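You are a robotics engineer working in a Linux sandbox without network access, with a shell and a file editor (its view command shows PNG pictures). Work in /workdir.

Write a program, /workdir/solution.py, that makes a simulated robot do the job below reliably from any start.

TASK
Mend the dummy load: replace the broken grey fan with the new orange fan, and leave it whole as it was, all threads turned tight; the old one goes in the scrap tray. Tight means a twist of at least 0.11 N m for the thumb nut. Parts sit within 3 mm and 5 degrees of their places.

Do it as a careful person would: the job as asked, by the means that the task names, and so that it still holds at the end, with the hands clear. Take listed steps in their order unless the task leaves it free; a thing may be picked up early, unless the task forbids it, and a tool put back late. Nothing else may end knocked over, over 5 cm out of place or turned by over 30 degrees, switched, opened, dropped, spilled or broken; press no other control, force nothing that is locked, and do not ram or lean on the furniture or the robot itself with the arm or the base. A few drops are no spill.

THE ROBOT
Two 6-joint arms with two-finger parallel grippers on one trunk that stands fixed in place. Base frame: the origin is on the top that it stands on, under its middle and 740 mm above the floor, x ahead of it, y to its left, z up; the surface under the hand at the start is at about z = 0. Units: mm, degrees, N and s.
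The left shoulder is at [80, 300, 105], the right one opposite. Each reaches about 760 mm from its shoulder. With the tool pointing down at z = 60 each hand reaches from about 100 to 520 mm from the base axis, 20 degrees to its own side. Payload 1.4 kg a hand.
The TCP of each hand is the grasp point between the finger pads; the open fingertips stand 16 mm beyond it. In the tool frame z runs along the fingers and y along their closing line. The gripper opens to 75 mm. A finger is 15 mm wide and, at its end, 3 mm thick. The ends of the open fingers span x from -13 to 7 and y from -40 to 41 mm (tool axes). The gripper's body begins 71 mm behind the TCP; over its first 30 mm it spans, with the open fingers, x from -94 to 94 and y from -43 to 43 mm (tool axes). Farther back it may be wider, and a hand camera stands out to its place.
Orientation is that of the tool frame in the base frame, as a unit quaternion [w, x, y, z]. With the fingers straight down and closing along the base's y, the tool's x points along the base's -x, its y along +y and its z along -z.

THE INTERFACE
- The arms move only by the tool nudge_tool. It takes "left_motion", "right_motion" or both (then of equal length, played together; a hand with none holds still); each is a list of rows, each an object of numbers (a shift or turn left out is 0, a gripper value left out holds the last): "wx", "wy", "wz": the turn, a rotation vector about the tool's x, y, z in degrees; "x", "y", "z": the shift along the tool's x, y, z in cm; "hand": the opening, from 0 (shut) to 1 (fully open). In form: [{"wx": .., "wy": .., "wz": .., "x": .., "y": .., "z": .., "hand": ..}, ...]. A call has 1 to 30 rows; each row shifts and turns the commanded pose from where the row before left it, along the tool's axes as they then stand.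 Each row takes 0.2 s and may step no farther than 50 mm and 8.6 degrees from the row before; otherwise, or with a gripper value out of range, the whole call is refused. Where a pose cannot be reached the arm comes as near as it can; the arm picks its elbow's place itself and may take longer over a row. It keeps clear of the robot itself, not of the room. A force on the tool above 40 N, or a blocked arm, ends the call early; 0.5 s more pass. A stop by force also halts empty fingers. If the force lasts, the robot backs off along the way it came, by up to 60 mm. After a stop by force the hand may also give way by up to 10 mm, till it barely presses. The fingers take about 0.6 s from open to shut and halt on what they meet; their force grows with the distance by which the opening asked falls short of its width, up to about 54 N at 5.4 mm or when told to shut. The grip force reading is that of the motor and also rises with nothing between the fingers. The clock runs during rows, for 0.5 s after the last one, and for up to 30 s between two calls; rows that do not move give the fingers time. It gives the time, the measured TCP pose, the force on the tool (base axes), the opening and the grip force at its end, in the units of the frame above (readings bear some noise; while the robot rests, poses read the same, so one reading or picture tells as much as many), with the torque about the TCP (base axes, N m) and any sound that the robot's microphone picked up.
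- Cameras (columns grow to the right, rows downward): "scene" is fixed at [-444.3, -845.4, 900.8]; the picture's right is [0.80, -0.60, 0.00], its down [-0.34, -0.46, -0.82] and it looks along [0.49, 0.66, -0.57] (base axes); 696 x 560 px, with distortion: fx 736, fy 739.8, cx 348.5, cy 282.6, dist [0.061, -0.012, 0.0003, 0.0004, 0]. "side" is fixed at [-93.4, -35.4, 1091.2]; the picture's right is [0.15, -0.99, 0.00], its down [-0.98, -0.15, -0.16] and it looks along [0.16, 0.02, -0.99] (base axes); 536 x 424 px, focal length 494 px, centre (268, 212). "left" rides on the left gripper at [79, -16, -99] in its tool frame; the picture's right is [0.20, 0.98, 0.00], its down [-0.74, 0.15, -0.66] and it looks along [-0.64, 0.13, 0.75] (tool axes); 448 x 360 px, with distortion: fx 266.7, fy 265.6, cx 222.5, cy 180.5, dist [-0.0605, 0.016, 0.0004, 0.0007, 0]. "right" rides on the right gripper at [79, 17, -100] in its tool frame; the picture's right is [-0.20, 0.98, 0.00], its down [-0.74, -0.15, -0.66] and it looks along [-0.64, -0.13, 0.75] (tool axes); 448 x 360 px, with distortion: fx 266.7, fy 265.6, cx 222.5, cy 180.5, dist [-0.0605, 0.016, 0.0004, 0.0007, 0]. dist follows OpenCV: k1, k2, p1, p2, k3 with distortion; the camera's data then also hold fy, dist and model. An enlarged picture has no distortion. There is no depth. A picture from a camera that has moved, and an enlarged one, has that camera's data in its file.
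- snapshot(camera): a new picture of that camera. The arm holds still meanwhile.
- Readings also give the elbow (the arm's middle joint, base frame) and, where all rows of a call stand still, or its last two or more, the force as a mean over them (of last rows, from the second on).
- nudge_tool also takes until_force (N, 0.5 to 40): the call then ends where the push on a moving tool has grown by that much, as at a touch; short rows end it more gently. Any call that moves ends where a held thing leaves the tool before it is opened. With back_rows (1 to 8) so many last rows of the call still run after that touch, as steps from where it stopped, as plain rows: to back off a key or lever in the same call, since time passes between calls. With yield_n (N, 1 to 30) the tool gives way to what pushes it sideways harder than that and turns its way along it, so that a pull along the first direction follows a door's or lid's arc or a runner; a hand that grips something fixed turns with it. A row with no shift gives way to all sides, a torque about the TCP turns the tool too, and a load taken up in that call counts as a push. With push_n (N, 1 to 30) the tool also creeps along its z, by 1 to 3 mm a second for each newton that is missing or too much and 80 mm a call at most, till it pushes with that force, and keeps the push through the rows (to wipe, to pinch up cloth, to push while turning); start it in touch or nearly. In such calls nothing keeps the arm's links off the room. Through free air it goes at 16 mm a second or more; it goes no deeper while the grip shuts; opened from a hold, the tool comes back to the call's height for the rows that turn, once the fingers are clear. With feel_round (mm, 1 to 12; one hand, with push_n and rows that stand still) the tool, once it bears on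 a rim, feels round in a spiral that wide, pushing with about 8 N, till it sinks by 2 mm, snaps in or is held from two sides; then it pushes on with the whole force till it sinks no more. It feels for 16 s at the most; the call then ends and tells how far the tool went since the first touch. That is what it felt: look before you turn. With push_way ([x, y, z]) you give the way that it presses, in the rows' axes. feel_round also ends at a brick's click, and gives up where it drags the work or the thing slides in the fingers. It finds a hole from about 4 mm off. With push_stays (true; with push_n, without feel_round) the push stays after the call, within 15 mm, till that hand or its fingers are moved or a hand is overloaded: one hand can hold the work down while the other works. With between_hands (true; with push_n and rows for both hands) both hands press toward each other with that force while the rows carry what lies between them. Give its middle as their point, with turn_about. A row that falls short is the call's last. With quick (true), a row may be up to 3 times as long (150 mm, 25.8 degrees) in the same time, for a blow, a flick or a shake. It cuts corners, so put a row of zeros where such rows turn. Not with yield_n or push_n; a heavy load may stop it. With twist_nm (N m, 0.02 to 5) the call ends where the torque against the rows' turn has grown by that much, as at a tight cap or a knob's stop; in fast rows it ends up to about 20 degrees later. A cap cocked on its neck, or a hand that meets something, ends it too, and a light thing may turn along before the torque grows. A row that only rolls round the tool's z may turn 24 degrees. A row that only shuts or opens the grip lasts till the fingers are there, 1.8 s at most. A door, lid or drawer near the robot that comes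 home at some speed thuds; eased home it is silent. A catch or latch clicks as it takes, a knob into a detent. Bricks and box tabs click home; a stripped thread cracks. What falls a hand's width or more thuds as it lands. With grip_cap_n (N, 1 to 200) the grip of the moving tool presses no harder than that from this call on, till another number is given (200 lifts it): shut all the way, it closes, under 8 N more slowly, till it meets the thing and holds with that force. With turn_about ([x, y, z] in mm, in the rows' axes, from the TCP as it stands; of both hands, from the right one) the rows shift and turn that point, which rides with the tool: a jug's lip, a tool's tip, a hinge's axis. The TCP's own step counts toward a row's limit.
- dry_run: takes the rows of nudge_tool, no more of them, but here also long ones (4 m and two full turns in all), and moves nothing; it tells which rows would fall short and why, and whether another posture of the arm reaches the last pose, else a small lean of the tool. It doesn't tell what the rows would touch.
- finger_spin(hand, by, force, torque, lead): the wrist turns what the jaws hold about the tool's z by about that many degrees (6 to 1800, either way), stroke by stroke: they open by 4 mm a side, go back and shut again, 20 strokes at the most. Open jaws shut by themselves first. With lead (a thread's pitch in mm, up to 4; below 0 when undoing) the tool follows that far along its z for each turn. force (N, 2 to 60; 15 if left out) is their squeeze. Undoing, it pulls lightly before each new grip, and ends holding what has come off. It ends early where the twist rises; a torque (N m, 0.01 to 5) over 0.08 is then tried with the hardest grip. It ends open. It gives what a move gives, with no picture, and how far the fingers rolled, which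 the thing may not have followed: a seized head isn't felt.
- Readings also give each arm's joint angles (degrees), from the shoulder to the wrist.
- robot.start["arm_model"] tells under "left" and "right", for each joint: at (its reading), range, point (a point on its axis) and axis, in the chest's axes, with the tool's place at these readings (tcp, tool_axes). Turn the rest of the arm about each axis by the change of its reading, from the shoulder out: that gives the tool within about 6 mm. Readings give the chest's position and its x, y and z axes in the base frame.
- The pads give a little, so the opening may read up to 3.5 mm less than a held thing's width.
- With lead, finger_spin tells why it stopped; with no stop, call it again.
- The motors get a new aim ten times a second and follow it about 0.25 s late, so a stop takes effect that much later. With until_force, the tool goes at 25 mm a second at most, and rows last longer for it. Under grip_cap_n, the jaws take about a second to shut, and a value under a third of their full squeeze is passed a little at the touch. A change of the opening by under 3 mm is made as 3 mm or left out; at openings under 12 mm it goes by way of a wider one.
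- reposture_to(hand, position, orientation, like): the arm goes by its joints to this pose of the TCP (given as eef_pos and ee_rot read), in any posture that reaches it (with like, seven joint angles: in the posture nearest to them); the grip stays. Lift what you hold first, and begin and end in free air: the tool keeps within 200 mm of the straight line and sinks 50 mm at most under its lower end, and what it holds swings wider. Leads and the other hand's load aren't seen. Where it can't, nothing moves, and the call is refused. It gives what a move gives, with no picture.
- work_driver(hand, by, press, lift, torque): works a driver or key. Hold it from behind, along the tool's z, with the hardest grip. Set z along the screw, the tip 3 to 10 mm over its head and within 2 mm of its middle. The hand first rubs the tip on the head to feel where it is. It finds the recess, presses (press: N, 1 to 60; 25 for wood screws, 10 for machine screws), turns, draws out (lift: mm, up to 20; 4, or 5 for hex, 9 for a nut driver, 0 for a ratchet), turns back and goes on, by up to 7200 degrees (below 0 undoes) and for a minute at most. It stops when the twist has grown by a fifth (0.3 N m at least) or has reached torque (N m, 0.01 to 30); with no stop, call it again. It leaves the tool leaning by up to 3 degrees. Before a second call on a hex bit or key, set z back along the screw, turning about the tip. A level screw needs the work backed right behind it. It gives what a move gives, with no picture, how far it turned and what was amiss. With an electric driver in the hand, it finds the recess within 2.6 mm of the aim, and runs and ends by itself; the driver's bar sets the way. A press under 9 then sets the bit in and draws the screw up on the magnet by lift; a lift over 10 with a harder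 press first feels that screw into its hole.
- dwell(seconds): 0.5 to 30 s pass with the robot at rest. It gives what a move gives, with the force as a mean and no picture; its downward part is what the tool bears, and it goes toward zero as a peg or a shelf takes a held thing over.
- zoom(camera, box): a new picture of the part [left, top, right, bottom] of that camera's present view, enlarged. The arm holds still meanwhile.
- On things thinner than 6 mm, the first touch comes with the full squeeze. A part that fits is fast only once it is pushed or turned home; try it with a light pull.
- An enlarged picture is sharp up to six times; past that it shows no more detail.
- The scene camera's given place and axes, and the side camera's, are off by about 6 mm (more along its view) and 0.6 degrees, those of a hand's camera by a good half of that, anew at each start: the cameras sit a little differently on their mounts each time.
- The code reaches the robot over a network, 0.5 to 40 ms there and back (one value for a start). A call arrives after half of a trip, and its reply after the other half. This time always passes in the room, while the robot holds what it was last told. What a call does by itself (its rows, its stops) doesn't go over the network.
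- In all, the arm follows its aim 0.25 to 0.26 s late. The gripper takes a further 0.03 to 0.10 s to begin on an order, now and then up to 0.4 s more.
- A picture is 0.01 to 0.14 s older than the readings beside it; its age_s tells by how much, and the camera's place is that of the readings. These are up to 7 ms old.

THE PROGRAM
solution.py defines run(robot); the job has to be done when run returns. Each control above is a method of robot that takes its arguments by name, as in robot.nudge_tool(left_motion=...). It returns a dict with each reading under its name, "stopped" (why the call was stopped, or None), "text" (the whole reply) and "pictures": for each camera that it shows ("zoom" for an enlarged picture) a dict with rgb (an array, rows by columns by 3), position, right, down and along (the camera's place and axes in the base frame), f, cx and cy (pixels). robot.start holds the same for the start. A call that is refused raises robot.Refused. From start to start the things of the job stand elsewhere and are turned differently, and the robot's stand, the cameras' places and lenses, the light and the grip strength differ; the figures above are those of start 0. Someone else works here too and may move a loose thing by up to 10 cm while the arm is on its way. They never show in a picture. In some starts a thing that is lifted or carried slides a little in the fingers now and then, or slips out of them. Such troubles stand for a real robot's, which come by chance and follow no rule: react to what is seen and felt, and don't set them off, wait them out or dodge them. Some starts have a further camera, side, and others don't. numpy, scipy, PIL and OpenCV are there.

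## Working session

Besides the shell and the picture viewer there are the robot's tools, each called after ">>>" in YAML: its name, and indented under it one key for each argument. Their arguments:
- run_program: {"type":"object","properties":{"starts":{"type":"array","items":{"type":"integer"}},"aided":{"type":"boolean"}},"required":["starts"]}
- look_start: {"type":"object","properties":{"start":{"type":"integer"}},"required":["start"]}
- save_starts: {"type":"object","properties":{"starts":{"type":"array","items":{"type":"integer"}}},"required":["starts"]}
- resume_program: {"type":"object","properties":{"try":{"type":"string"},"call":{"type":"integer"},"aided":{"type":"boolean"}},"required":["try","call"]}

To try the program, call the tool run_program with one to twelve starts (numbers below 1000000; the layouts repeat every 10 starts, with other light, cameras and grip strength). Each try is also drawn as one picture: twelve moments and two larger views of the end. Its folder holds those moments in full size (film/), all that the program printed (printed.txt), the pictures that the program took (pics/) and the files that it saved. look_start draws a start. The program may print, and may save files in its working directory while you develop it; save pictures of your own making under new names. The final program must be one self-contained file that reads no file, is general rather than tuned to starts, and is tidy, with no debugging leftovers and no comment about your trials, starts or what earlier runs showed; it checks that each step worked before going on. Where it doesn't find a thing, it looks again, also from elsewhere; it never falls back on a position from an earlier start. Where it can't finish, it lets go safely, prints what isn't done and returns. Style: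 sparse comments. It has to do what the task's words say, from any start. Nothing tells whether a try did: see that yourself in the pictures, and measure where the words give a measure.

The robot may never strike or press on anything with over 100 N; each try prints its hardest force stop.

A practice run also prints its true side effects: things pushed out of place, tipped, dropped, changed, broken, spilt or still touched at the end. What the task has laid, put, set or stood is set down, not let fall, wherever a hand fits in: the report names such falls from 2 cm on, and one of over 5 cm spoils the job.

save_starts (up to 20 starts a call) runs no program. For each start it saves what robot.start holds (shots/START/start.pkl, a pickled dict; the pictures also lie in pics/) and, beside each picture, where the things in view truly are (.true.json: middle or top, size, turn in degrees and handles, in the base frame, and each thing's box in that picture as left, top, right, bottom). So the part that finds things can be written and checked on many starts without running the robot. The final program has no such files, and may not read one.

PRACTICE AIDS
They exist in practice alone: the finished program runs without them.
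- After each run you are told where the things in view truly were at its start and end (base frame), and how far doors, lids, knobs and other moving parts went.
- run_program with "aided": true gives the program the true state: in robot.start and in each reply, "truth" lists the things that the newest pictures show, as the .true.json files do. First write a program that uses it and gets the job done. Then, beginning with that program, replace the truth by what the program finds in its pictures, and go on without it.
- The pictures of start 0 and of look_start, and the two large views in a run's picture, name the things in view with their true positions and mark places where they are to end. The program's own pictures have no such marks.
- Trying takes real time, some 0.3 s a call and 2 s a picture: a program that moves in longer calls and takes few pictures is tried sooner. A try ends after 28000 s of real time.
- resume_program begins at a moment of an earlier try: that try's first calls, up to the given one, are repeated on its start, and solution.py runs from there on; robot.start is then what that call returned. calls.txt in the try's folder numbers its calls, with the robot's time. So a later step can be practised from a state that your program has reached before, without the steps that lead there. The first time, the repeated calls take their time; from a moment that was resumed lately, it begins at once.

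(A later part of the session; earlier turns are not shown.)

```bash
cd /workdir; cat dev/p6_room.py
```

```text
# ---------------------------------------------------------------- the room

VAGUE, KNOWN = (14.0, 6.0), (2.5, 1.5)
MARGIN = 25.0
# A fallen thing is taken with the hand leaning by TIP, and is let go SHY degrees short of its next rest.
TIP, SHY = 36, 10


def from_above(z, yaws=range(0, 360, 30), back=0):
    return [flat(0, 0, 0, a) @ down(back, 0, z) @ pose(R=rot((0, lean, 0))) for a in yaws for lean in (0, 25, -25)]


class Thing:
    """X: its pose as last seen. seat: its pose on the load, while it is there. home: where it belongs there.
    tint: its telling colour, with the height and radius of that. period: the turn after which it looks the same.
    misses: how often a picture was taken to show it gone while it was there."""

    def __init__(self, name, model, tint=None, period=360, width=0.0, grasps=(), home=None):
        self.name, self.model, self.tint, self.period, self.width, self.home = name, model, tint, period, width, home
        self.rests, self.holds = [np.eye(4)], [np.array(grasps)]
        self.X = self.seat = self.in_hand = None
        self.doubt, self.alike, self.misses = VAGUE, (), 0
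        low, high = model.points.min(0), model.points.max(0)
        self.lattice = np.array(list(itertools.product(*np.linspace(low, high, 4).T)))
        self.radius = norm(model.points[:, :2], axis=1).max()
        self.opening = min(width + 15, 75)

    def grounded(self, R):
        """Its pose, turned by R, with its middle over the origin and its lowest point level with that."""
        X = pose(R=R) @ pose(-self.model.centre)
        return raised(X, -apply(X, self.model.points)[:, 2].min())

    def attitudes(self):
        """The ways in which it may lean on something."""
        tilts = range(0, 166 if self.period == 1 else 61, 15)
        return [self.grounded(rot(w) @ rot((0, 0, spin))) for tilt in tilts
                for w in circle(0, 0, 0, tilt, int(24 * np.sin(np.radians(tilt))) + 1)
                for spin in range(0, min(self.period, 90), 13)]

    def may_fall(self, tilts, spin=0):
        """Adds how it rests when, spun like that, it has fallen over by each angle, and how it is taken there."""
        self.rests = [flat(0, 0, 0, spin)]
        for tilt in tilts:
            rest = self.grounded(rot((0, tilt, 0)) @ rot((0, 0, spin)))
            pads = (0, 0, max(apply(rest, self.model.centre)[2] - 12, 7))
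            tools = [pose(pads, rot((0, lean, 0))) @ down(0, 0, 0, yaw) @ pose((1, 0, -13))
                     for lean, yaw in [(TIP, 0), *itertools.product((0, 25, -25), (0, 180))]]
            self.rests.append(rest)
            self.holds.append(inv(rest) @ np.array(tools))

    @property
    def fallen(self):
        """Which of its rests it is in; 0 is upright."""
        loose = self.seat is None and self.X is not None
        return int(np.argmax([rest[2, :3] @ self.X[2, :3] for rest in self.rests])) if loose else 0

    @property
    def rest(self):
        return self.rests[self.fallen]

    @property
    def inverted(self):
        return self.rest[2, 2] < -0.9

    @property
    def least(self):
        """The share of its edges that a picture has to show; undersides show less clearly."""
        return max(0.55 - 0.04 * self.misses - 0.09 * self.inverted, 0.43)

    @property
    def grasps(self):
        return self.holds[self.fallen]


class Room:
    """Knows what stands where, and how much room that leaves an arm."""

    def __init__(self, arms):
        self.arms = arms
        # A fan is taken by its plain sides, or else by its upper rim, above the plug.
        sides = from_above(21, (90, 270), -3) + from_above(33.5, (0, 180), -3)
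        self.load = Thing("load", load_model(), ("green", 14, 75))
        self.nuts = [Thing("thumb nut", nut_model(), ("brass", 18, 10), 1, 20, from_above(30), flat(*stud, GUARD_TOP))
                     for stud in STUDS]
        self.guard = Thing("guard", guard_model(), ("white", 7, 28), 90, 46, from_above(23), flat(0, 0, FAN_TOP))
        self.old = Thing("grey fan", fan_model(False), ("black", 18, 30), 360, 60, sides, flat(0, 0, SINK_TOP))
        self.new = Thing("orange fan", fan_model(True), ("orange", 20, 24), 360, 60, sides, flat(0, 0, SINK_TOP))
        self.tray = Thing("tray", tray_model(), ("red", 18, 68), 180)
        self.leaflet = Thing("leaflet", leaflet_model())
        self.stand = Thing("stand", stand_model([arm.chain.base for arm in arms]))
        self.stand.X, self.stand.doubt = np.eye(4), KNOWN
        self.parts = [*self.nuts, self.guard, self.old, self.new]
        self.things = [self.load, *self.parts, self.tray, self.leaflet, self.stand]
        for thing in (*self.nuts, self.guard, self.old):
            thing.seat = thing.home
        for nut in self.nuts:
            nut.may_fall((76, 90, 180))
        self.new.may_fall((90, 180), -90)
        square = turns(0, 0, 0, 90)
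        self.load.alike, self.old.alike = [square[2]], list(square[1:])
        self.new.alike = [*square[1:], *square @ down(0, 0, FAN_TOP - SINK_TOP)]
        self.shunned = []
        self.keep_off(MARGIN)
        self.table = self.table_colour = None
        self.chance = np.random.default_rng(0)

    def keep_off(self, margin):
        """Sets the room that is left round the leaflet and round what is put down."""
        self.margin, self.leaflet.doubt, self.barred = margin, (margin, VAGUE[1]), []

    def make_do(self):
        """Lessens that margin, if it can still be lessened."""
        if self.margin < 10:
            return False
        self.keep_off(self.margin - 10)
        return True

    def bar(self, arm, T):
        self.barred.append((arm, T))
        if len(self.barred) > 1:
            self.make_do()

    def where(self, thing):
        return thing.X if thing.seat is None else None if self.load.X is None else self.load.X @ thing.seat

    def foot(self, thing):
        """The level pose on the ground under a thing, however it lies."""
        return self.where(thing) @ inv(thing.rest)

    def level(self, thing):
        """The nearest pose in which a loose thing lies squarely on what is under it."""
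        foot = self.foot(thing)
        floors = (0, self.floor(thing, foot[:3, 3])) if thing in self.parts else (0,)
        return flat(*foot[:2, 3], min(floors, key=lambda z: abs(z - foot[2, 3] + 2)), yaw_of(foot)) @ thing.rest

    def askew(self, thing):
        e = gap(thing.X, self.level(thing))
        return thing in self.parts and (abs(e[2]) > 4 or norm(e[3:]) > (10 if thing.fallen else 4))

    def twins(self, thing):
        return [t for t in self.standing([thing]) if t in self.parts and t.width == thing.width]

    def could_lie(self, thing, X):
        """Whether a part at X would rest on something, and neither sink into that nor be taken for its twin."""
        P = apply(X, np.vstack([thing.model.points, thing.model.centre]))
        room = np.minimum(self.distance(P, [thing, self.leaflet, self.stand], wary=False), P[:, 2])
        apart = all(norm(gap(X, self.where(twin))[:3]) > 18 for twin in self.twins(thing))
        borne = room[P[:, 2] < P[:, 2].min() + 3].min() < 12 or self.floor(thing, P[-1]) > P[:, 2].min() - 6
        return borne and room.min() > -11 and room[-1] > 0 and apart

    def neighbours(self, thing, p):
        """The models and poses of what may hide a part of a thing at p."""
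        known = [t for t in self.standing([thing, self.leaflet, self.stand]) if t.doubt == KNOWN or t.seat is not None]
        return [(t.model, self.where(t)) for t in known
                if norm(self.where(t)[:2, 3] - p[:2]) < t.radius + thing.radius + 30]

    def screened(self, eye, P):
        """Which of the points are seen against the robot or the leaflet, or not at all."""
        screens = [(t.model, t.X) for t in (self.leaflet, self.stand) if t.X is not None]
        hit = covered(eye, P, screens + [arm.in_the_way()[0] for arm in self.arms], 3.0, 1.2)
        for arm in self.arms:
            centres, radii = arm.balls(arm.joints[None], arm.width)
            for c, r in zip(centres[0, radii > 30] - eye, radii[radii > 30]):
                hit |= (unit(P - eye) @ c > np.sqrt(max(c @ c - r * r, 0))) & (norm(c) < norm(P - eye, axis=1) + r)
        return hit

    def standing(self, but=()):
        return [t for t in self.things if t not in but and t.in_hand is None and self.where(t) is not None]

    def assembly(self, but=None):
        """The model of the load with what is on it."""
        model = self.load.model
        for thing in self.parts:
            if thing.seat is not None and thing is not but:
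                model = model.plus(thing.model, thing.seat)
        return model

    def distance(self, P, but=(), far=100.0, wary=True):
        """How far points are from the standing things (if wary, less the doubt about these); far at the most."""
        result = np.full(P.shape[:-1], far)
        for thing in self.standing(but):
            local = apply(inv(self.where(thing)), P)
            near = np.all((local > thing.lattice[0] - far) & (local < thing.lattice[-1] + far), -1)
            doubt = wary * ((thing if thing.seat is None else self.load).doubt[0] - KNOWN[0])
            for s in thing.model.solids if near.any() else ():
                d = (local[near] @ s.planes[:, :3].T + s.planes[:, 3]).max(1)
                result[near] = np.minimum(result[near], d - doubt)
        return result

    def clearance(self, arm, Q, width, held=None, but=(), wary=False):
        P, radii = arm.balls(Q, width, held)
        # The farther from the fingertips, the less exactly the hand's place is known.
        room = (np.minimum(self.distance(P, but, 75.0, wary), P[..., 2]) - radii - 8 * (radii > 15)).min(1)
        room = np.minimum(room, arm.folded(Q))
        return np.minimum(room, self.apart(arm, Q, self.other(arm).joints) - 20) if wary else room

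    def other(self, arm):
        return self.arms[1 - self.arms.index(arm)]

    def apart(self, arm, Q, q):
        """How far the arm at each of Q is from the other arm at q."""
        P, radii = arm.balls(Q, 75, arm.held)
        O, sizes = self.other(arm).balls(q[None], 75)
        big = sizes > 8
        return (norm(P[:, :, None] - O[0, big], axis=-1) - radii[:, None] - sizes[big]).min((1, 2))

    def overhang(self, arm, Q):
        """How much farther than at first the arm stands out over the table's edges, where walls may be."""
        P, radii = arm.balls(np.vstack([arm.first, Q]), 75)
        out = (P[..., :2] @ self.table[:, :2].T + self.table[:, 2] + radii[:, None]).max(1)
        return (out[1:] - out[0].clip(0)).max(1).clip(0)

    def merit(self, arm, tools, thing, rise):
        """How well the arm can take or leave the thing at each of the tool poses; -inf where it cannot."""
        flattened = tools.reshape(-1, 4, 4)
        merit = np.full(len(flattened), -np.inf)
        Q = arm.chain.solve(flattened)
        for T in (T for a, T in self.barred if a is arm):
            Q[norm(gap(flattened, T) / (25, 25, 200, 15, 15, 20), axis=1) < 1] = np.nan
        ok = np.flatnonzero(arm.slack(Q) > 3)
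        if len(ok):
            above = arm.chain.solve(raised(flattened[ok], rise), Q[ok])
            slack = np.minimum(arm.slack(Q[ok]), arm.slack(above))
            ok, above, slack = ok[slack > 3], above[slack > 3], slack[slack > 3]
        if len(ok):
            room = np.minimum(self.clearance(arm, Q[ok], thing.opening, but=[thing]),
                              self.clearance(arm, above, thing.opening, but=[thing]))
            P, radii = arm.balls(Q[ok], thing.opening)
            wide = (self.distance(P[:, radii > 8], [thing]) - radii[radii > 8]).min(1)
            value = np.minimum(slack, 15) / 15 + np.minimum(room, 5) / 5 + np.minimum(wide, 30) / 30
            value -= np.abs(Q[ok, 5]) / 300 + (norm(flattened[ok, :2, 3] - arm.chain.base, axis=1) - 330).clip(0) / 100
            value -= 16 * (1 + flattened[ok, 2, 2]) + self.overhang(arm, Q[ok]) / 50
            value -= (45 - arm.folded(Q[ok])).clip(0) / 12
            fits = (room > (-3 if arm.held is thing and thing.fallen else 0.5)) & (wide > 0)
            merit[ok] = np.where(fits, value, -np.inf)
        return merit.reshape(tools.shape[:-2])

    def floor(self, thing, point):
        """The height of what lies under a point."""
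        column = np.c_[np.tile(point[:2], (210, 1)), np.arange(105, 0, -0.5)]
        solid = self.distance(column, [thing, self.leaflet, self.stand], 5.0, False) < 0
        return column[solid.argmax(), 2] if solid.any() else 0.0

    def free_spots(self, thing):
        """Points on the table with room for the thing and the fingers."""
        grid = np.stack(np.meshgrid(np.arange(-100, 600, 20.0), np.arange(-700, 701, 20.0), [10.0]), -1).reshape(-1, 3)
        free = within(self.table, grid, thing.radius + 30)
        for arm in self.arms:
            free &= norm(grid[:, :2] - arm.chain.base, axis=1) > 170
        for p in self.shunned:
            free &= norm(grid[:, :2] - p, axis=1) > 80
        grid = grid[free]
        return grid[self.distance(grid, [thing]) > thing.radius + self.margin, :2]

    def route(self, arm, T, width):
        """Joint angles that lead to the pose, round or over what is in the way."""
        A, base = arm.tool, arm.chain.base
        start, goal = arm.joints, arm.chain.solve(T)
        if arm.slack(goal) < 1:
            raise NoWay("a place is out of the arm's reach")

        def via(T, height, reach):
            out = T[:2, 3] - base
            T = shifted(T, (*out * (min(reach / norm(out), 1) - 1), 0))
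            Q = arm.chain.solve(np.array([raised(T, z) for z in np.linspace(max(height - T[2, 3], 0), 0, 6)]))
            return list(Q[arm.slack(Q) > 2][:1])

        def anywhere():
            k, r = self.chance.uniform((0, 140), (1, 400))
            b = k * arm.chain.bearing(A[:3, 3]) + (1 - k) * arm.chain.bearing(T[:3, 3]) + self.chance.uniform(-30, 30)
            p = base + r * np.array([np.cos(np.radians(b)), np.sin(np.radians(b))])
            return via(down(*p, 60, b + self.chance.uniform(-110, 110)), self.chance.uniform(90, 165), r)

        def weigh(vias):
            path = [start]
            for q in [*vias, goal]:
                span = np.abs((q - path[-1]) / (4.5, 4, 4, 6, 6, 7)).max()
                if span > 0.1:
                    path += [*np.linspace(path[-1], q, int(span) + 2)[1:], q]
            path = np.array(path + [goal])
            room = self.clearance(arm, path, max(width, arm.width), arm.held, wary=True)
            tools = arm.chain.forward(path)
            steps = norm(gap(tools[:-1], tools[1:]), axis=1)
            out = self.overhang(arm, path)
            beyond = (out[1:] - out[[0, -1]].max()).clip(0) / 5
            cost = steps @ (1 + (25 - room[1:]).clip(0) ** 2 / 40 + bool(arm.held) * tools[1:, 2, 3] / 100 + beyond)
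            way = np.r_[0, np.cumsum(steps)]
            least = np.minimum(room[0] - 1 + way / 15, room[-1] - 1 + (way[-1] - way) / 15).clip(None, 3)
            return cost if np.all(room > least) else np.inf, path[1:]

        low = (arm.held and self.load.X is not None) or norm(gap(A, T)[:2]) < 40
        heights = (0, 90, 115, 140, 160) if low else (140, 160)
        ends = [(via(A, z, 999), via(T, z, 999)) for z in heights]
        options = [weigh(a + via(A, z, r) + via(T, z, r) + b)
                   for z, (a, b) in zip(heights, ends) for r in (999, 290, 200)]
        for k in range(300):
            if np.isfinite([o[0] for o in options]).sum() >= (3 if k else 1):
                break
            a, b = ends[-1 - k % len(ends)]
            options.append(weigh(a + anywhere() + (anywhere() if k % 3 == 2 else []) + b))
        cost, path = min(options, key=lambda o: o[0])
        if np.isinf(cost):
            raise NoWay("the arm finds no free way")
        return path
```

```bash
cd /workdir; cat dev/p7_find.py dev/p5_world.py dev/p3_chain.py
```

```text
# ---------------------------------------------------------------- finding things

def chroma(rgb):
    return rgb / (rgb.sum(-1, keepdims=True) + 1e-6)


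def ground(step, z=0.0, x=(-400, 900), y=(-900, 900)):
    return np.stack(np.meshgrid(np.arange(*x, step), np.arange(*y, step), [float(z)]), -1)[:, :, 0]


def within(outline, P, margin=0.0):
    return (P[..., :2] @ outline[:, :2].T + outline[:, 2]).max(-1) < -margin


def sampled(pic, P, image=None):
    """The picture's colours at a grid of points, and which of these it shows."""
    uv = pic.project(P)
    return pic.colours(uv, image), pic.inside(uv) & (unit(P - pic.eye) @ pic.T[:3, 2] > 0.6)


def table_colour(pic, P):
    """The commonest strong colour at the points."""
    rgb, seen = sampled(pic, P)
    rgb = rgb[seen & (rgb.sum(-1) > 90) & (norm(chroma(rgb) - 1 / 3, axis=-1) > 0.05)]
    if len(rgb) < 50:
        return None
    votes = norm(chroma(rgb)[:, None] - chroma(rgb)[::len(rgb) // 50], axis=-1) < 0.025
    return np.median(rgb[votes[:, votes.sum(0).argmax()]], 0)


def tints(pic, table):
    """Masks of the picture for the colours that tell the things apart."""
    def like(colour):
        return norm(chroma(pic.smooth) - chroma(colour), axis=-1) < 0.45 * norm(chroma(colour) - 1 / 3)

    def coloured(middle, span):
        return (np.abs(wrap(hue - middle)) < span) & (strength > 0.45) & (value > 0.15)

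    if like(table).mean() > 0.03:
        table = np.median(pic.smooth[like(table)], 0)
    hue, strength, value = np.moveaxis(cv2.cvtColor(pic.smooth, cv2.COLOR_RGB2HSV), -1, 0)
    value = value / table.max()
    masks = dict(table=like(table) & (value > 0.2), red=coloured(0, 10), orange=coloured(19, 9),
                 brass=coloured(48, 17), green=coloured(138, 22),
                 white=(strength < 0.22) & (value > 0.85), black=(strength < 0.4) & (value < 0.55))
    return {name: mask.astype(np.float32) for name, mask in masks.items()}


def table_outline(pics, table):
    """The half planes (a, b, c: a x + b y + c < 0) that bound what the pictures show of the table."""
    P = ground(10)
    found = np.zeros(P.shape[:2], bool)
    for pic in pics:
        shown, seen = sampled(pic, P, tints(pic, table)["table"])
        found |= cv2.erode(np.uint8((shown > 0.5) & seen), np.ones((3, 3))) > 0
    if found.sum() < 100:
        raise Trouble("the table cannot be made out")
    return ConvexHull(P[found][:, :2]).equations


def spots(pic, masks, thing, room):
    """Places where the picture shows the thing's colour, with the table or the like round it: score, x, y."""
    tint, height, radius = thing.tint
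    P = ground(5, height)
    mine, seen = sampled(pic, P, masks[tint])
    backdrop = sampled(pic, P, masks["table"] + (thing in room.parts) * (masks["red"] + masks["green"]))[0].clip(0, 1)
    seen &= within(room.table, P, -10)
    seen[seen] = ~room.screened(pic.eye, P[seen])

    def mean(image, inner, outer):
        r = 5 * norm(np.mgrid[-30:31, -30:31], axis=0)
        ring = np.float32((r >= inner) & (r <= outer))
        return cv2.filter2D(np.float32(image * seen), -1, ring / ring.sum())

    around = thing.radius + 5, thing.radius + 35
    score = mean(mine, 0, radius) * (1 - mean(backdrop, 0, radius))
    score *= 0.1 + mean(backdrop, *around) / mean(1, *around).clip(0.6)
    size = 2 * int(thing.radius / 5) + 1
    peaks = (score >= cv2.dilate(score, np.ones((size, size)))) & (score > 0.012)
    return np.c_[score[peaks], P[peaks][:, :2]]


def tinted(pic, mask, thing, X, others):
    """How much of the thing, if it is at X, is seen within the mask."""
    P = apply(X, 0.35 * thing.model.centre + 0.65 * thing.lattice)
    shown, seen = (a[:, 0] for a in sampled(pic, P[:, None], mask))
    seen &= ~covered(pic.eye, P, others)
    return shown[seen].sum() / max(seen.sum(), 1)


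def find_leaflet(pics, table, outline):
    """The pose at which the leaflet covers white, and hides the table, in all the pictures; None if there is none."""
    along = np.linspace(-200, 200, 9)
    pages = np.array([(x, side * 90 * (1 - z / 265), z) for x in along for side in (1, -1) for z in (5, 70, 150, 245)])
    around = np.array([*itertools.product(along, (-112, 112), [0]),
                       *itertools.product((-225, 225), (-85, -30, 30, 85), [0])])
    masks = [tints(pic, table) for pic in pics]

    def grid(*ranges):
        return np.array(list(itertools.product(*(np.arange(*r) for r in ranges))), float)

    def put(P, places):
        x, y, yaw = places.T[..., None]
        c, s = np.cos(np.radians(yaw)), np.sin(np.radians(yaw))
        return np.stack([x + c * P[:, 0] - s * P[:, 1], y + s * P[:, 0] + c * P[:, 1], 0 * c + P[:, 2]], -1)

    def scores(places):
        total = np.where(within(outline, put(pages[pages[:, 2] < 10], places), -40).all(1), 0, -np.inf)
        ok = np.flatnonzero(total == 0)
        for rows in np.array_split(ok, len(ok) // 20000 + 1) if len(ok) else ():
            inner, outer = put(pages, places[rows]), put(around, places[rows])
            for pic, mask in zip(pics, masks):
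                for P, image in ((inner, 0.5 * mask["white"] - 2 * mask["table"]), (outer, 2 * mask["table"] - 0.7)):
                    value, seen = sampled(pic, P, cv2.blur(image, (3, 3)))
                    total[rows] += np.sum(value * seen, 1)
        return total

    places = grid((-300, 800, 25), (-800, 801, 25), (0, 180, 7.5))
    places = places[within(outline, places, 50)]
    places = places[np.argsort(-scores(places))[:12]]
    places = (places[:, None] + grid((-15, 16, 5), (-15, 16, 5), (-6, 7, 1.5))).reshape(-1, 3)
    total = scores(places)
    x, y, yaw = places[total.argmax()]
    return flat(x, y, 0, yaw) if total.max() > 15 else None


def recognise(pic, model, poses, radius, others=(), lean=0.7):
    """The best fit of the model near any of the poses."""
    spread = [radius, radius, 3.3 + lean, lean, lean, 15]
    fits = []
    for X in sweep(pic, model, poses, radius, others, 8):
        start = min(poses, key=lambda Y: norm(gap(X, Y)[3:]))
        uv = pic.project(apply(X, model.centre))
        X = shifted(start, pic.at_height(uv, apply(start, model.centre)[2]) - apply(start, model.centre))
        fits.append(fit([pic], model, X, spread, (6, 4, 3, 2, 1.5, 1), others))
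    return max(fits, key=lambda f: f.share, default=Fit(poses[0]))

# ---------------------------------------------------------------- where things are

class Eyes:
    """Measures poses with the hand cameras, and learns the arms' joint offsets from them (a Kalman filter)."""

    PLAY = np.diag(np.square([0.15, 0.2, 0.2, 0.2, 0.15, 0.2]))
    PLANAR = [0, 1, 5]

    def __init__(self, arms):
        self.arms = arms
        self.P = np.diag([1.5 ** 2] * 12 + [15.0 ** 2, 15.0 ** 2, 5.0 ** 2])
        self.anchor = None

    def move_anchor(self, X, doubt):
        self.anchor = np.array([X[0, 3], X[1, 3], yaw_of(X)])
        self.P[12:], self.P[:, 12:] = 0, 0
        self.P[12:, 12:] = np.diag(np.square([doubt[0], doubt[0], doubt[1]]))

    def match(self, pics, model, guess, spread, others, least=0.55):
        """Fits the model near the guess; where that is poor, it is sought over the whole range of doubt."""
        deviation = np.sqrt(np.diag(spread))
        reach, turn = 2.5 * deviation[:3].max(), 2.0 * deviation[5]
        best = Fit(guess)
        if reach < 6:
            best = fit(pics, model, guess, spread, (3, 2, 1.5, 1), others)
        if best.share < least + 0.15:
            centre, n = apply(guess, model.centre), int(min(turn, 180) / 4)
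            poses = [turned(guess, (0, 0, 4 * k), centre) for k in range(-n, n + 1)]
            for X in sweep(pics[0], model, poses, max(reach, 8), others, 4):
                for coarse in ((), (12, 8, 6)) if reach > 12 else ((),):
                    f = fit(pics, model, X, spread, (*coarse, 4, 3, 2, 1.5, 1), others, guess)
                    best = max(best, f, key=lambda f: f.share)
        return best

    def measure(self, arm, model, guess, doubt=None, alike=(), least=0.55, height=0.6, lean=0.25, others=()):
        """The pose of a model that stands near the guess; doubt: mm and degrees, None for the anchor.
        alike: turns that leave it looking nearly the same, to be ruled out. height, lean: doubt about these."""
        tool, J = arm.chain.state(arm.joints)
        centre = apply(guess, model.centre)
        J = carried_to(J, tool, centre)
        k = 6 * self.arms.index(arm)
        H = np.zeros((6, 15))
        H[:, k:k + 6] = -J
        S = J @ self.PLAY @ J.T + np.diag(np.square([0.4, 0.4, height, lean, lean, 0.25]))
        if doubt is None:
            H[self.PLANAR, 12:] = np.eye(3)
        else:
            S[self.PLANAR, self.PLANAR] += np.square([doubt[0], doubt[0], doubt[1]])
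        S += H @ self.P @ H.T
        pics = [arm.picture(apply(guess, model.points), 4 + 2.5 * np.sqrt(S.diagonal()[:2].max()))]
        tool, others = arm.tool, [*arm.in_the_way(), *others]
        f = self.match(pics, model, guess, S, others, least)
        for X in [f.X @ turn for turn in alike]:
            other = fit(pics, model, X, S, (3, 2, 1.5, 1), others)
            say('alike', f.share, other.share)
            if other.evidence > f.evidence + 2:
                f = other
        guess = min([guess, *(guess @ turn for turn in alike)], key=lambda G: norm(gap(G, f.X)[3:]))
        if f.share < least:
            return None
        e = gap(guess @ pose(model.centre), f.X @ pose(model.centre))
        K = self.P @ H.T @ np.linalg.inv(S)
        d = K @ e
        if e @ np.linalg.solve(S, e) < 40 and (doubt or abs(wrap(yaw_of(guess) - self.anchor[2])) < 45):
            self.P -= K @ (S - f.cov) @ K.T
            for i, a in enumerate(self.arms):
                a.offset = a.offset + d[6 * i:6 * i + 6]
            self.anchor += d[12:]
        elif doubt is None:
            self.move_anchor(f.X, (2, 1))
        return arm.tool @ inv(tool) @ f.X

    def in_hand(self, arm, doubt=(1.5, 3.0)):
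        """Measures anew how the held thing sits in the fingers; gives the picture, or None if it isn't there."""
        thing, least = arm.held, min(arm.held.least, 0.5)
        pic = arm.picture(apply(arm.tool @ thing.in_hand, thing.model.points), 4 + 2 * doubt[0])
        tool = arm.tool
        guess = tool @ thing.in_hand
        spread = np.diag(np.square([doubt[0]] * 3 + [doubt[1]] * 3))
        f = self.match([pic], thing.model, guess, spread, arm.in_the_way()[:1], least)
        if f.share < least:
            return None
        thing.in_hand = inv(tool) @ f.X
        return pic



# ---------------------------------------------------------------- arms

JOINTS = [0, 1, 3, 4, 5, 6]


class Chain:
    """An arm's kinematics. Joint angles and poses may come in stacks."""

    def __init__(self, model, chest):
        self.at = np.array(model["at"])[JOINTS]
        self.limits = np.array(model["range"])[JOINTS]
        self.points = np.array(model["point"])[JOINTS] + chest
        self.axes = unit(np.array(model["axis"])[JOINTS])
        self.skews = np.cross(np.eye(3), self.axes[:, None])
        self.tool = pose(np.array(model["tcp"]) + chest, nearest_rotation(np.array(model["tool_axes"]).T))
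        self.base = self.points[0, :2]

    def links(self, q):
        """The tool's pose, and the joints' axes and points."""
        angles = np.radians(q - self.at)[..., None, None]
        turns = np.eye(3) + np.sin(angles) * self.skews + (1 - np.cos(angles)) * (self.skews @ self.skews)
        T, axes, points = np.tile(np.eye(4), np.shape(q)[:-1] + (1, 1)), [], []
        for i in range(6):
            axes.append(T[..., :3, :3] @ self.axes[i])
            points.append(T[..., :3, :3] @ self.points[i] + T[..., :3, 3])
            T[..., :3, :3] = T[..., :3, :3] @ turns[..., i, :, :]
            T[..., :3, 3] = points[i] - T[..., :3, :3] @ self.points[i]
        return T @ self.tool, np.stack(axes, -2), np.stack(points, -2)

    def state(self, q):
        """The tool's pose and its Jacobian (per degree)."""
        T, axes, points = self.links(q)
        shifts = np.radians(np.cross(axes, T[..., None, :3, 3] - points))
        return T, np.concatenate([shifts, axes], -1).swapaxes(-1, -2)

    def forward(self, q):
        return self.links(q)[0]

    def bearing(self, p):
        return np.degrees(np.arctan2(p[..., 1] - self.base[1], p[..., 0] - self.base[0]))

    def solve(self, T, q=None):
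        """Joint angles for the pose, whatever the limits; NaN if the arm is too short."""
        if q is None:
            bearing = self.bearing(T[..., :3, 3])
            roll = wrap(np.degrees(np.arctan2(-T[..., 0, 1], T[..., 1, 1])) - bearing)
            q = np.stack(np.broadcast_arrays(bearing * self.axes[0, 2], 15, 90, 75, 90, roll * self.axes[5, 2]), -1)
        q = np.nan_to_num(np.array(q, float), nan=45)
        for _ in range(14):
            F, J = self.state(q)
            e = gap(F, T)
            solved = np.abs(e).max(-1, keepdims=True) < 0.005
            if solved.all():
                break
            Jt = J.swapaxes(-1, -2)
            d = np.linalg.solve(Jt @ J + 1e-4 * np.eye(6), Jt @ e[..., None])[..., 0]
            q += d * 25 / np.maximum(np.abs(d).max(-1, keepdims=True), 25)
        return np.where(solved, q, np.nan)

    def slack(self, q):
        """Degrees left to the nearest joint limit."""
        return np.nan_to_num(np.minimum(q - self.limits[:, 0], self.limits[:, 1] - q).min(-1), nan=-90)
```

```bash
cd /workdir; sed -n 268,292p dev/p8_job.py; cat dev/p4_arm.py; cat dev/planlib.py
```

```text
        """How far a thing at X is lifted before it is carried off."""
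        return max(STUD_TOP + 12 - X[2, 3], 12.0) + 40 * norm(X[2, :2]) if X[2, 3] > 40 else 40.0

    def merits(self, thing, poses):
        """For each arm and each grasp, its merit at the best of the poses; deep grasps are better."""
        tools, rise = poses[:, None] @ thing.grasps, max(self.rise(poses[0]), 35)
        return np.array([self.room.merit(arm, tools, thing, rise).max(0) + 0.5 * (arm is self.main)
                         for arm in self.arms]) - (thing.rest @ thing.grasps)[:, 2, 3] / 20

    def plan(self, thing, goals, loss):
        """An arm and a grasp that serve both where the thing is and at a goal; None if that loses too much merit."""
        here, there = self.merits(thing, self.room.where(thing)[None]), self.merits(thing, goals)
        i, k = np.unravel_index(np.argmax(here + there), here.shape)
        if here[i, k] + there[i, k] > here.max() + there.max() - loss:
            return self.arms[i], thing.grasps[k]

    def relay(self, thing, goals):
        """Poses on the table where the thing can be put so that a new grasp takes it to one of the goals."""
        room, X = self.room, self.room.where(thing)
        first, second = (m > m.max() - 1.5 for m in (self.merits(thing, X[None]), self.merits(thing, goals)))
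        spots = room.free_spots(thing)
        far = sum(np.min([norm(spots - a.chain.base, axis=1) for a, ok in zip(self.arms, oks) if ok.any()]
                         + [np.full(len(spots), 999)], 0).clip(300) ** 2 for oks in (first, second))
        best, most = None, -np.inf
        order = np.argsort(far / 300 + norm(spots - X[:2, 3], axis=1) / 5)

SHORT = "out of reach"


def carried_to(J, tool, point):
    """The tool's Jacobian, for a point that rides with the tool."""
    return np.vstack([J[:3] + np.radians(np.cross(J[3:].T, point - tool[:3, 3])).T, J[3:]])


class Arm:
    """One arm. Its true joint angles are the read ones plus offsets, which the cameras find out."""

    def __init__(self, robot, side):
        self.robot, self.side = robot, side
        start = robot.start
        self.chain = Chain(start["arm_model"][side], np.array(start["chest position"]))
        self.offset = np.zeros(6)
        # How far the aim has to lead each joint, upward and downward, before friction lets it move.
        self.lead = np.array([[0.4, 0.85, 0.9, 0.65, 0.72, 0.8], [0.4, 1.05, 1.0, 0.75, 0.72, 0.85]])
        self.aim = None
        self.held = None
        self.note(start)
        self.view = Picture(start["pictures"][side])
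        self.mount = self.given = inv(self.read) @ self.view.T
        self.first = self.q
        self.calibrated = False

    def note(self, reply):
        w, x, y, z = reply[self.side + "_ee_rot"]
        self.reply = reply
        self.read = pose(reply[self.side + "_eef_pos"], Rotation.from_quat((x, y, z, w)).as_matrix())
        self.width = reply[self.side + "_gripper_width"]
        q = np.array(reply[self.side + "_joint angles"])[JOINTS]
        F, J = self.chain.state(q)
        weight = np.array([25, 25, 25, 150, 150, 150])
        self.q = q + np.linalg.solve(J.T * weight @ J + 500 * np.eye(6), J.T * weight @ gap(F, self.read))
        return reply

    @property
    def joints(self):
        return self.q + self.offset

    @property
    def tool(self):
        return self.chain.forward(self.joints)

    def slack(self, q):
        return self.chain.slack(q - self.offset)

    def resync(self):
        """Sets the aim, which cannot be read, to where the arm is."""
        T = self.chain.forward(self.q)
        x, y, z, w = Rotation.from_matrix(T[:3, :3]).as_quat().tolist()
        self.aim = self.q.copy()
        self.note(self.robot.reposture_to(hand=self.side, position=T[:3, 3].tolist(), orientation=[w, x, y, z],
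                                          like=self.reply[self.side + "_joint angles"]))

    def nudge(self, rows, **options):
        reply = self.note(self.robot.nudge_tool(**{self.side + "_motion": rows}, **options))
        stopped = reply["stopped"] or (SHORT if SHORT in reply["text"] else None)
        if stopped or "push_n" in options:
            self.aim = None
        if self.held and (self.width < self.held.width - 6 or "left the tool" in (stopped or "")):
            raise Lost(self.release())
        return stopped

    def release(self):
        thing, self.held = self.held, None
        thing.X, thing.in_hand = self.tool @ thing.in_hand, None
        return thing

    def play(self, aims, still=0, width=None, **options):
        """Takes the aim through these joint angles, a row for each. Tells why it was stopped, if it was."""
        rows, A = [], self.chain.forward(self.aim)
        for q in aims:
            B = self.chain.forward(q)
            while True:
                d, w = (B[:3, 3] - A[:3, 3]) @ A[:3, :3], rotvec(inv(A) @ B)
                n = np.ceil(max(norm(d) / 48, norm(w) / (25 if options.get("quick") else 8.4), 1e-6))
                rows.append(dict(zip(("x", "y", "z", "wx", "wy", "wz"), (np.r_[d / 10, w] / n).tolist())))
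                A = A @ pose(d / n, rot(w / n))
                if n == 1:
                    break
        rows += [{"x": 0.0} for _ in range(still)]
        if width is not None:
            rows[0]["hand"] = float(np.clip(width / 75, 0, 1))
        if len(aims):
            self.aim = np.array(aims[-1])
        for i in range(0, len(rows), 30):
            stopped = self.nudge(rows[i:i + 30], **options)
            if stopped:
                return stopped

    def follow(self, path, still=1, **options):
        """Moves through true joint angles, the aim leading each joint by its friction."""
        if self.aim is None:
            self.resync()
        at, aim, aims, way = self.q.copy(), self.aim.copy(), [], np.zeros(6)
        for q in path:
            q = np.clip(q - self.offset, self.chain.limits[:, 0] + 1.1, self.chain.limits[:, 1] - 1.1)
            moves = np.abs(q - at) > 0.04
            way = np.where(moves, np.sign(q - at), way)
            at = np.where(moves, q, at)
            aim = np.where(moves, q + np.where(way > 0, self.lead[0], -self.lead[1]),
                           np.clip(aim, at - 0.8 * self.lead[1], at + 0.8 * self.lead[0]))
            aims.append(aim)
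        return self.play(aims, still, **options)

    def line(self, T, step=20.0, start=None):
        """True joint angles along the straight way to a tool pose."""
        q = self.joints if start is None else start
        A = self.chain.forward(q)
        e = gap(A, T)
        n = int(max(norm(e[:3]) / step, norm(e[3:]) / min(7.0, step / 2))) + 1
        path = []
        for k in np.arange(1, n + 1) / n:
            q = self.chain.solve(pose(A[:3, 3] + k * e[:3], rot(k * e[3:]) @ A[:3, :3]), q)
            if self.slack(q) < -2:
                raise Trouble("a place is out of the arm's reach")
            path.append(q)
        return path

    def go(self, T, step=20.0, **options):
        return self.follow(self.line(T, step), **options)

    def settle(self, T, within=(0.5, 0.5, 1.0, 0.6, 0.6, 0.6), point=(0, 0, 16), tries=5):
        """Brings a point of the tool close to its place at T, moving as few joints as will do."""
        within = np.array(within, float)
        subsets = [list(c) for n in range(1, 7) for c in itertools.combinations(range(6), n)]
        for attempt in range(tries + 1):
            tool, J = self.chain.state(self.joints)
            e = gap(tool @ pose(point), T @ pose(point)) / within
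            if max(norm(e[:2]), abs(e[2]), norm(e[3:5]), abs(e[5])) < 1:
                return True
            if attempt == tries:
                return False
            J = carried_to(J, tool, apply(tool, point)) / within[:, None]
            options = []
            for s in subsets:
                d = np.linalg.solve(J[:, s].T @ J[:, s] + 0.01 * np.eye(len(s)), J[:, s].T @ e)
                options.append((np.sum((J[:, s] @ d - e) ** 2) + np.sum((0.09 * J[:, s]) ** 2), s, d))
            _, s, d = min(options, key=lambda o: o[0])
            before, goal = self.q, self.joints
            goal[s] += d
            if np.abs(d).max() > 12 or self.follow([goal]):
                return False
            for j, step in zip(s, d):
                way = np.sign(step)
                if abs(step) > 0.04:
                    short = way * (goal[j] - self.joints[j])
                    stuck = way * (self.q[j] - before[j]) < 0.06
                    change = max(0.08, 0.6 * short) if stuck else 0.4 * short
                    self.lead[int(way < 0), j] = np.clip(self.lead[int(way < 0), j] + change, 0.25, 1.6)

    def grip(self, width, force=None):
        if self.aim is None:
            self.resync()
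        self.play([], 1, width, **({} if force is None else {"grip_cap_n": force}))

    def balls(self, Q, width, held=None):
        """Balls (x, y, z, radius) that cover the arm, the hand and what it holds, for each row of joint angles."""
        blade = [(x, y, z, r) for xs, y, z, r in (((-4, 4), 1.5, 13.5, 2.5), ((-10, -3, 3), 2, 7, 3.5),
                                                  ((-16, -7, 2), 3, -2, 4.5), ((-24, -12, 0), 4, -13, 6),
                                                  ((-36, -19, -2), 7, -28, 9), ((-55, -30, -6), 11, -48, 14),
                                                  ((-86,), 12, -72, 10))
                 for x in xs]
        hand = [(x, side * (width / 2 + y), z, r) for side in (1, -1) for x, y, z, r in blade]
        hand += [(x, y, -88, 18) for x in (-77, -44, -10) for y in (-30, 0, 30)]
        hand += [(-44, 0, z, 40) for z in (-125, -175, -225)]
        hand += [(*self.mount[:3, 3] + (5, 0, -8), 20), (35, 0, -125, 18)]
        if held:
            hand += [(*p, 0) for p in apply(held.in_hand, held.lattice)]
        hand = np.array(hand)
        T, _, joints = self.chain.links(Q)
        P = hand[:, :3] @ T[:, :3, :3].swapaxes(1, 2) + T[:, None, :3, 3]
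        links = [joints[:, i] + k * (joints[:, i + 1] - joints[:, i]) for i in (1, 2, 3) for k in (0.25, 0.5, 0.75, 1)]
        radii = np.r_[hand[:, 3], np.full(len(links), 45.0)]
        return np.concatenate([P, np.stack(links, 1)], 1), radii

    def folded(self, Q):
        """How far the hand is from its own upper arm, which is thickest at the shoulder."""
        P, radii = self.balls(Q, 75)
        joints = self.chain.links(Q)[2]
        P, bone = P[:, :-12] - joints[:, None, 1], (joints[:, 2] - joints[:, 1])[:, None]
        along = np.clip(np.sum(P * bone, -1) / np.sum(bone * bone, -1), 0, 1)
        apart = np.minimum(norm(P - along[..., None] * bone, axis=-1) - 50, norm(P, axis=-1) - 73)
        return (apart - radii[:-12]).min(1)

    # The hand's camera

    def picture(self, points=None, margin=0.0):
        """A new picture, enlarged to hold the points with a margin (mm) if any are given."""
        for _ in range(4):
            self.view.T = self.tool @ self.mount
            pic = photograph(self.robot, self.side, self.view, points, margin)
            say('crept', norm(pic.eye - (self.read @ self.given)[:3, 3]))
            if norm(pic.eye - (self.read @ self.given)[:3, 3]) < 2:
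                break
            self.note(self.robot.dwell(seconds=0.5))
        pic.T = self.view.T
        return pic

    def calibrate(self):
        """Finds how the camera sits on the hand from where it sees the fingers."""
        nominal, fingers = self.mount, fingers_model(self.width)
        pics = [self.picture(), self.picture(apply(self.tool, [(0, -48, 10), (0, 48, 10), (0, 0, -25)]), 8)]
        pics[0].T = pics[1].T
        fits = [fit(pics, fingers, X, [3] * 3 + [0.3] * 3, (4, 3, 2, 1), prior=self.tool)
                for X in sweep(pics[0], fingers, [self.tool], 12)]
        best = max(fits, key=lambda f: f.share)
        if best.share > 0.6:
            self.mount, self.calibrated = inv(best.X) @ self.tool @ nominal, True

    def in_the_way(self):
        things = [(fingers_model(self.width), self.tool)]
        return things + ([(self.held.model, self.tool @ self.held.in_hand)] if self.held else [])


def photograph(robot, camera, view, points=None, margin=0.0):
    if points is None:
        return Picture(robot.snapshot(camera=camera)["pictures"][camera])
    points = np.asarray(points, float)
    uv = np.clip(view.project(points), 0, view.size)
    pad = margin * view.f[0] / max(view.depth(points).mean(), 50.0)
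    low, high = np.maximum(uv.min(0) - pad, 0), np.minimum(uv.max(0) + pad, view.size)
    half = view.size / 2 * np.clip(((high - low) / view.size).max(), 1 / 6, 1)
    middle = np.clip((low + high) / 2, half, view.size - half)
    corners = np.clip(np.rint([middle - half, middle + half]), 0, view.size).astype(int)
    return Picture(robot.zoom(camera=camera, box=corners.ravel().tolist())["pictures"]["zoom"])

VERB='-v' in sys.argv
import traceback
def say(*a):
    if a[0]=='TROUBLE': LOG.append('!'+a[1][:40])
def brief(): pass
class R:
    def __init__(s,st): s.start=st
    Refused=KeyError
LOG=[]
def tele(self,path,still=1,width=None,**o):
    self.q=np.array(path[-1])-self.offset; self.aim=self.q
    if self.slack(np.array(path)).min()<1: LOG.append('SLACK %.0f'%self.slack(np.array(path)).min())
    if width is not None: self.width=width
    return 'x' if o.get('twist_nm',1)<.2 else None
Arm.follow=tele; Arm.resync=lambda s:None; Arm.nudge=lambda s,*a,**k:None
def _set(s,T,*a,**k): s.go(T); return True
class _Z(dict):
    def __missing__(s,k): return [0,0,0]
Arm.reply=property(lambda s:_Z(),lambda s,v:None)
Arm.settle=_set
def _cal(s): s.calibrated=True; return 1
Arm.calibrate=_cal
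Eyes.measure=lambda s,arm,model,guess,*a,**k:guess
Eyes.in_hand=lambda s,*a,**k:True
class PJ(Job):
    def take(s,arm,thing,grasp):
        def g(w,f=None): arm.width=w or thing.width
        arm.grip=g; LOG.append(f'{arm.side[0]}:{thing.name[:5]}'+('/' if grasp[2,2]>-.99 else '')+('^' if grasp[2,3]>30 else '')+'f%d'%arm.folded(arm.chain.solve(s.room.where(thing)@grasp)[None])[0]); Job.take(s,arm,thing,grasp)
    def bear_down(s,arm,T): s.slide(arm,T); LOG.append('@%d,%d'%(T[0,3],T[1,3]))
    def unscrew(s,nut):
        arm=s.main
        def g(w,f=None): arm.width=w or 20
        arm.grip=g; Job.unscrew(s,nut)
    def rest(s,arm,q):
        Job.rest(s,arm,q); LOG.append('rest:%s%d,%d'%(arm.side[0],*arm.tool[:2,3]))
    def start_thread(s,arm,place):
        a=heading(arm.tool); g=arm.grip; arm.grip=lambda *a:0; Job.start_thread(s,arm,place); arm.grip=g; LOG.append('s%d'%((a-heading(arm.tool))%360)); return True
    def screw(s,nut):
        arm=s.main
        def g(w,f=None): arm.width=w or 20
        arm.grip=g; Job.screw(s,nut)
    def tighten(s,*a): return True
    def look_on_load(s,arm,thing): return gap(thing.home,thing.seat)*(thing not in s.room.nuts)
    def twist(s,arm): return 1
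    def bare(s,*a): return True
    def recover(s,thing): pass
    def travel(s,arm,T,width=None):
        Job.travel(s,arm,T,width)
_route=Room.route
def route(s,arm,T,width):
    try: p=_route(s,arm,T,width)
    except Trouble:
        def who(q):
            P,rad=arm.balls(q[None],max(width,arm.width),arm.held)
            d={t.name:(s.distance(P,[u for u in s.things if u is not t])-rad)[0] for t in s.standing()}
            k=min(d,key=lambda k:d[k].min()); return f'{k} {d[k].min():.0f} ball {d[k].argmin()} all {s.clearance(arm,q[None],width,arm.held,wary=True)[0]:.0f} q {q.round()}'
        if VERB: LOG.append(f'\n   from {arm.tool[:3,3].round()} [{who(arm.joints)}]\n   to {T[:3,3].round()} [{who(arm.chain.solve(T))}]\n')
        raise
    c=s.clearance(arm,p,max(width,arm.width),arm.held,wary=True)
    o=s.overhang(arm,p).max()
    if o>15: LOG.append(f'(o{o:.0f})')
    if c.min()<8: LOG.append(f'(c{c.min():.0f})')
    return p
Room.route=route
def setup(n,rng=None):
    st=start_of(n); j=PJ(R(st)); r=j.room
    for a in j.arms:
        def g(w,f=None,a=a): a.width=w or 20
        a.grip=g
    for t,name in((r.load,'dummy load'),(r.new,'new orange fan'),(r.tray,'scrap tray'),(r.leaflet,'fan leaflet')):
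        t.X=true_pose(st,name) if any(x['name']==name for x in st['truth']) else flat(-180,20,0,90)
    r.table=table_outline([Picture(st['pictures'][k]) for k in('scene','side')],np.array([70.,110,110]))
    if rng is not None:
        things=(r.leaflet,r.load,r.new,r.tray); X0={t:t.X for t in things}; tab=r.table.copy()
        mirror=rng.random()<.5
        if mirror:
            tab[:,1]*=-1
            for t in things: X0[t]=flat(X0[t][0,3],-X0[t][1,3],0,180-yaw_of(X0[t]))
        for _ in range(2000):
            G=turned(flat(*rng.uniform(-35,35,2)),(0,0,rng.uniform(-12,12)),X0[r.load][:3,3])
            n2=tab[:,:2]@G[:2,:2].T; r.table=np.c_[n2,tab[:,2]-n2@G[:2,3]]
            for t in things: t.X=None
            for t in things:
                jit,tw={r.leaflet:(30,15),r.load:(25,180),r.new:(50,180),r.tray:(40,40)}[t]
                X=G@X0[t]; X=flat(*(X[:2,3]+rng.uniform(-jit,jit,2)),0,yaw_of(X)+rng.uniform(-tw,tw)); P=apply(X,t.lattice if t is not r.leaflet else t.model.points)
                if r.distance(P,wary=False).min()<25 or not within(r.table,P,-20).all(): break
                d=min(norm(X[:2,3]-a.chain.base) for a in j.arms)
                if t is not r.leaflet and not 150<d<(470 if t is r.tray else 340): break
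                t.X=X
            else: break
        else: raise SystemExit('no layout')
        LOG.append('M' if mirror else '-')
    j.eyes.move_anchor(r.load.X,VAGUE); return j
```

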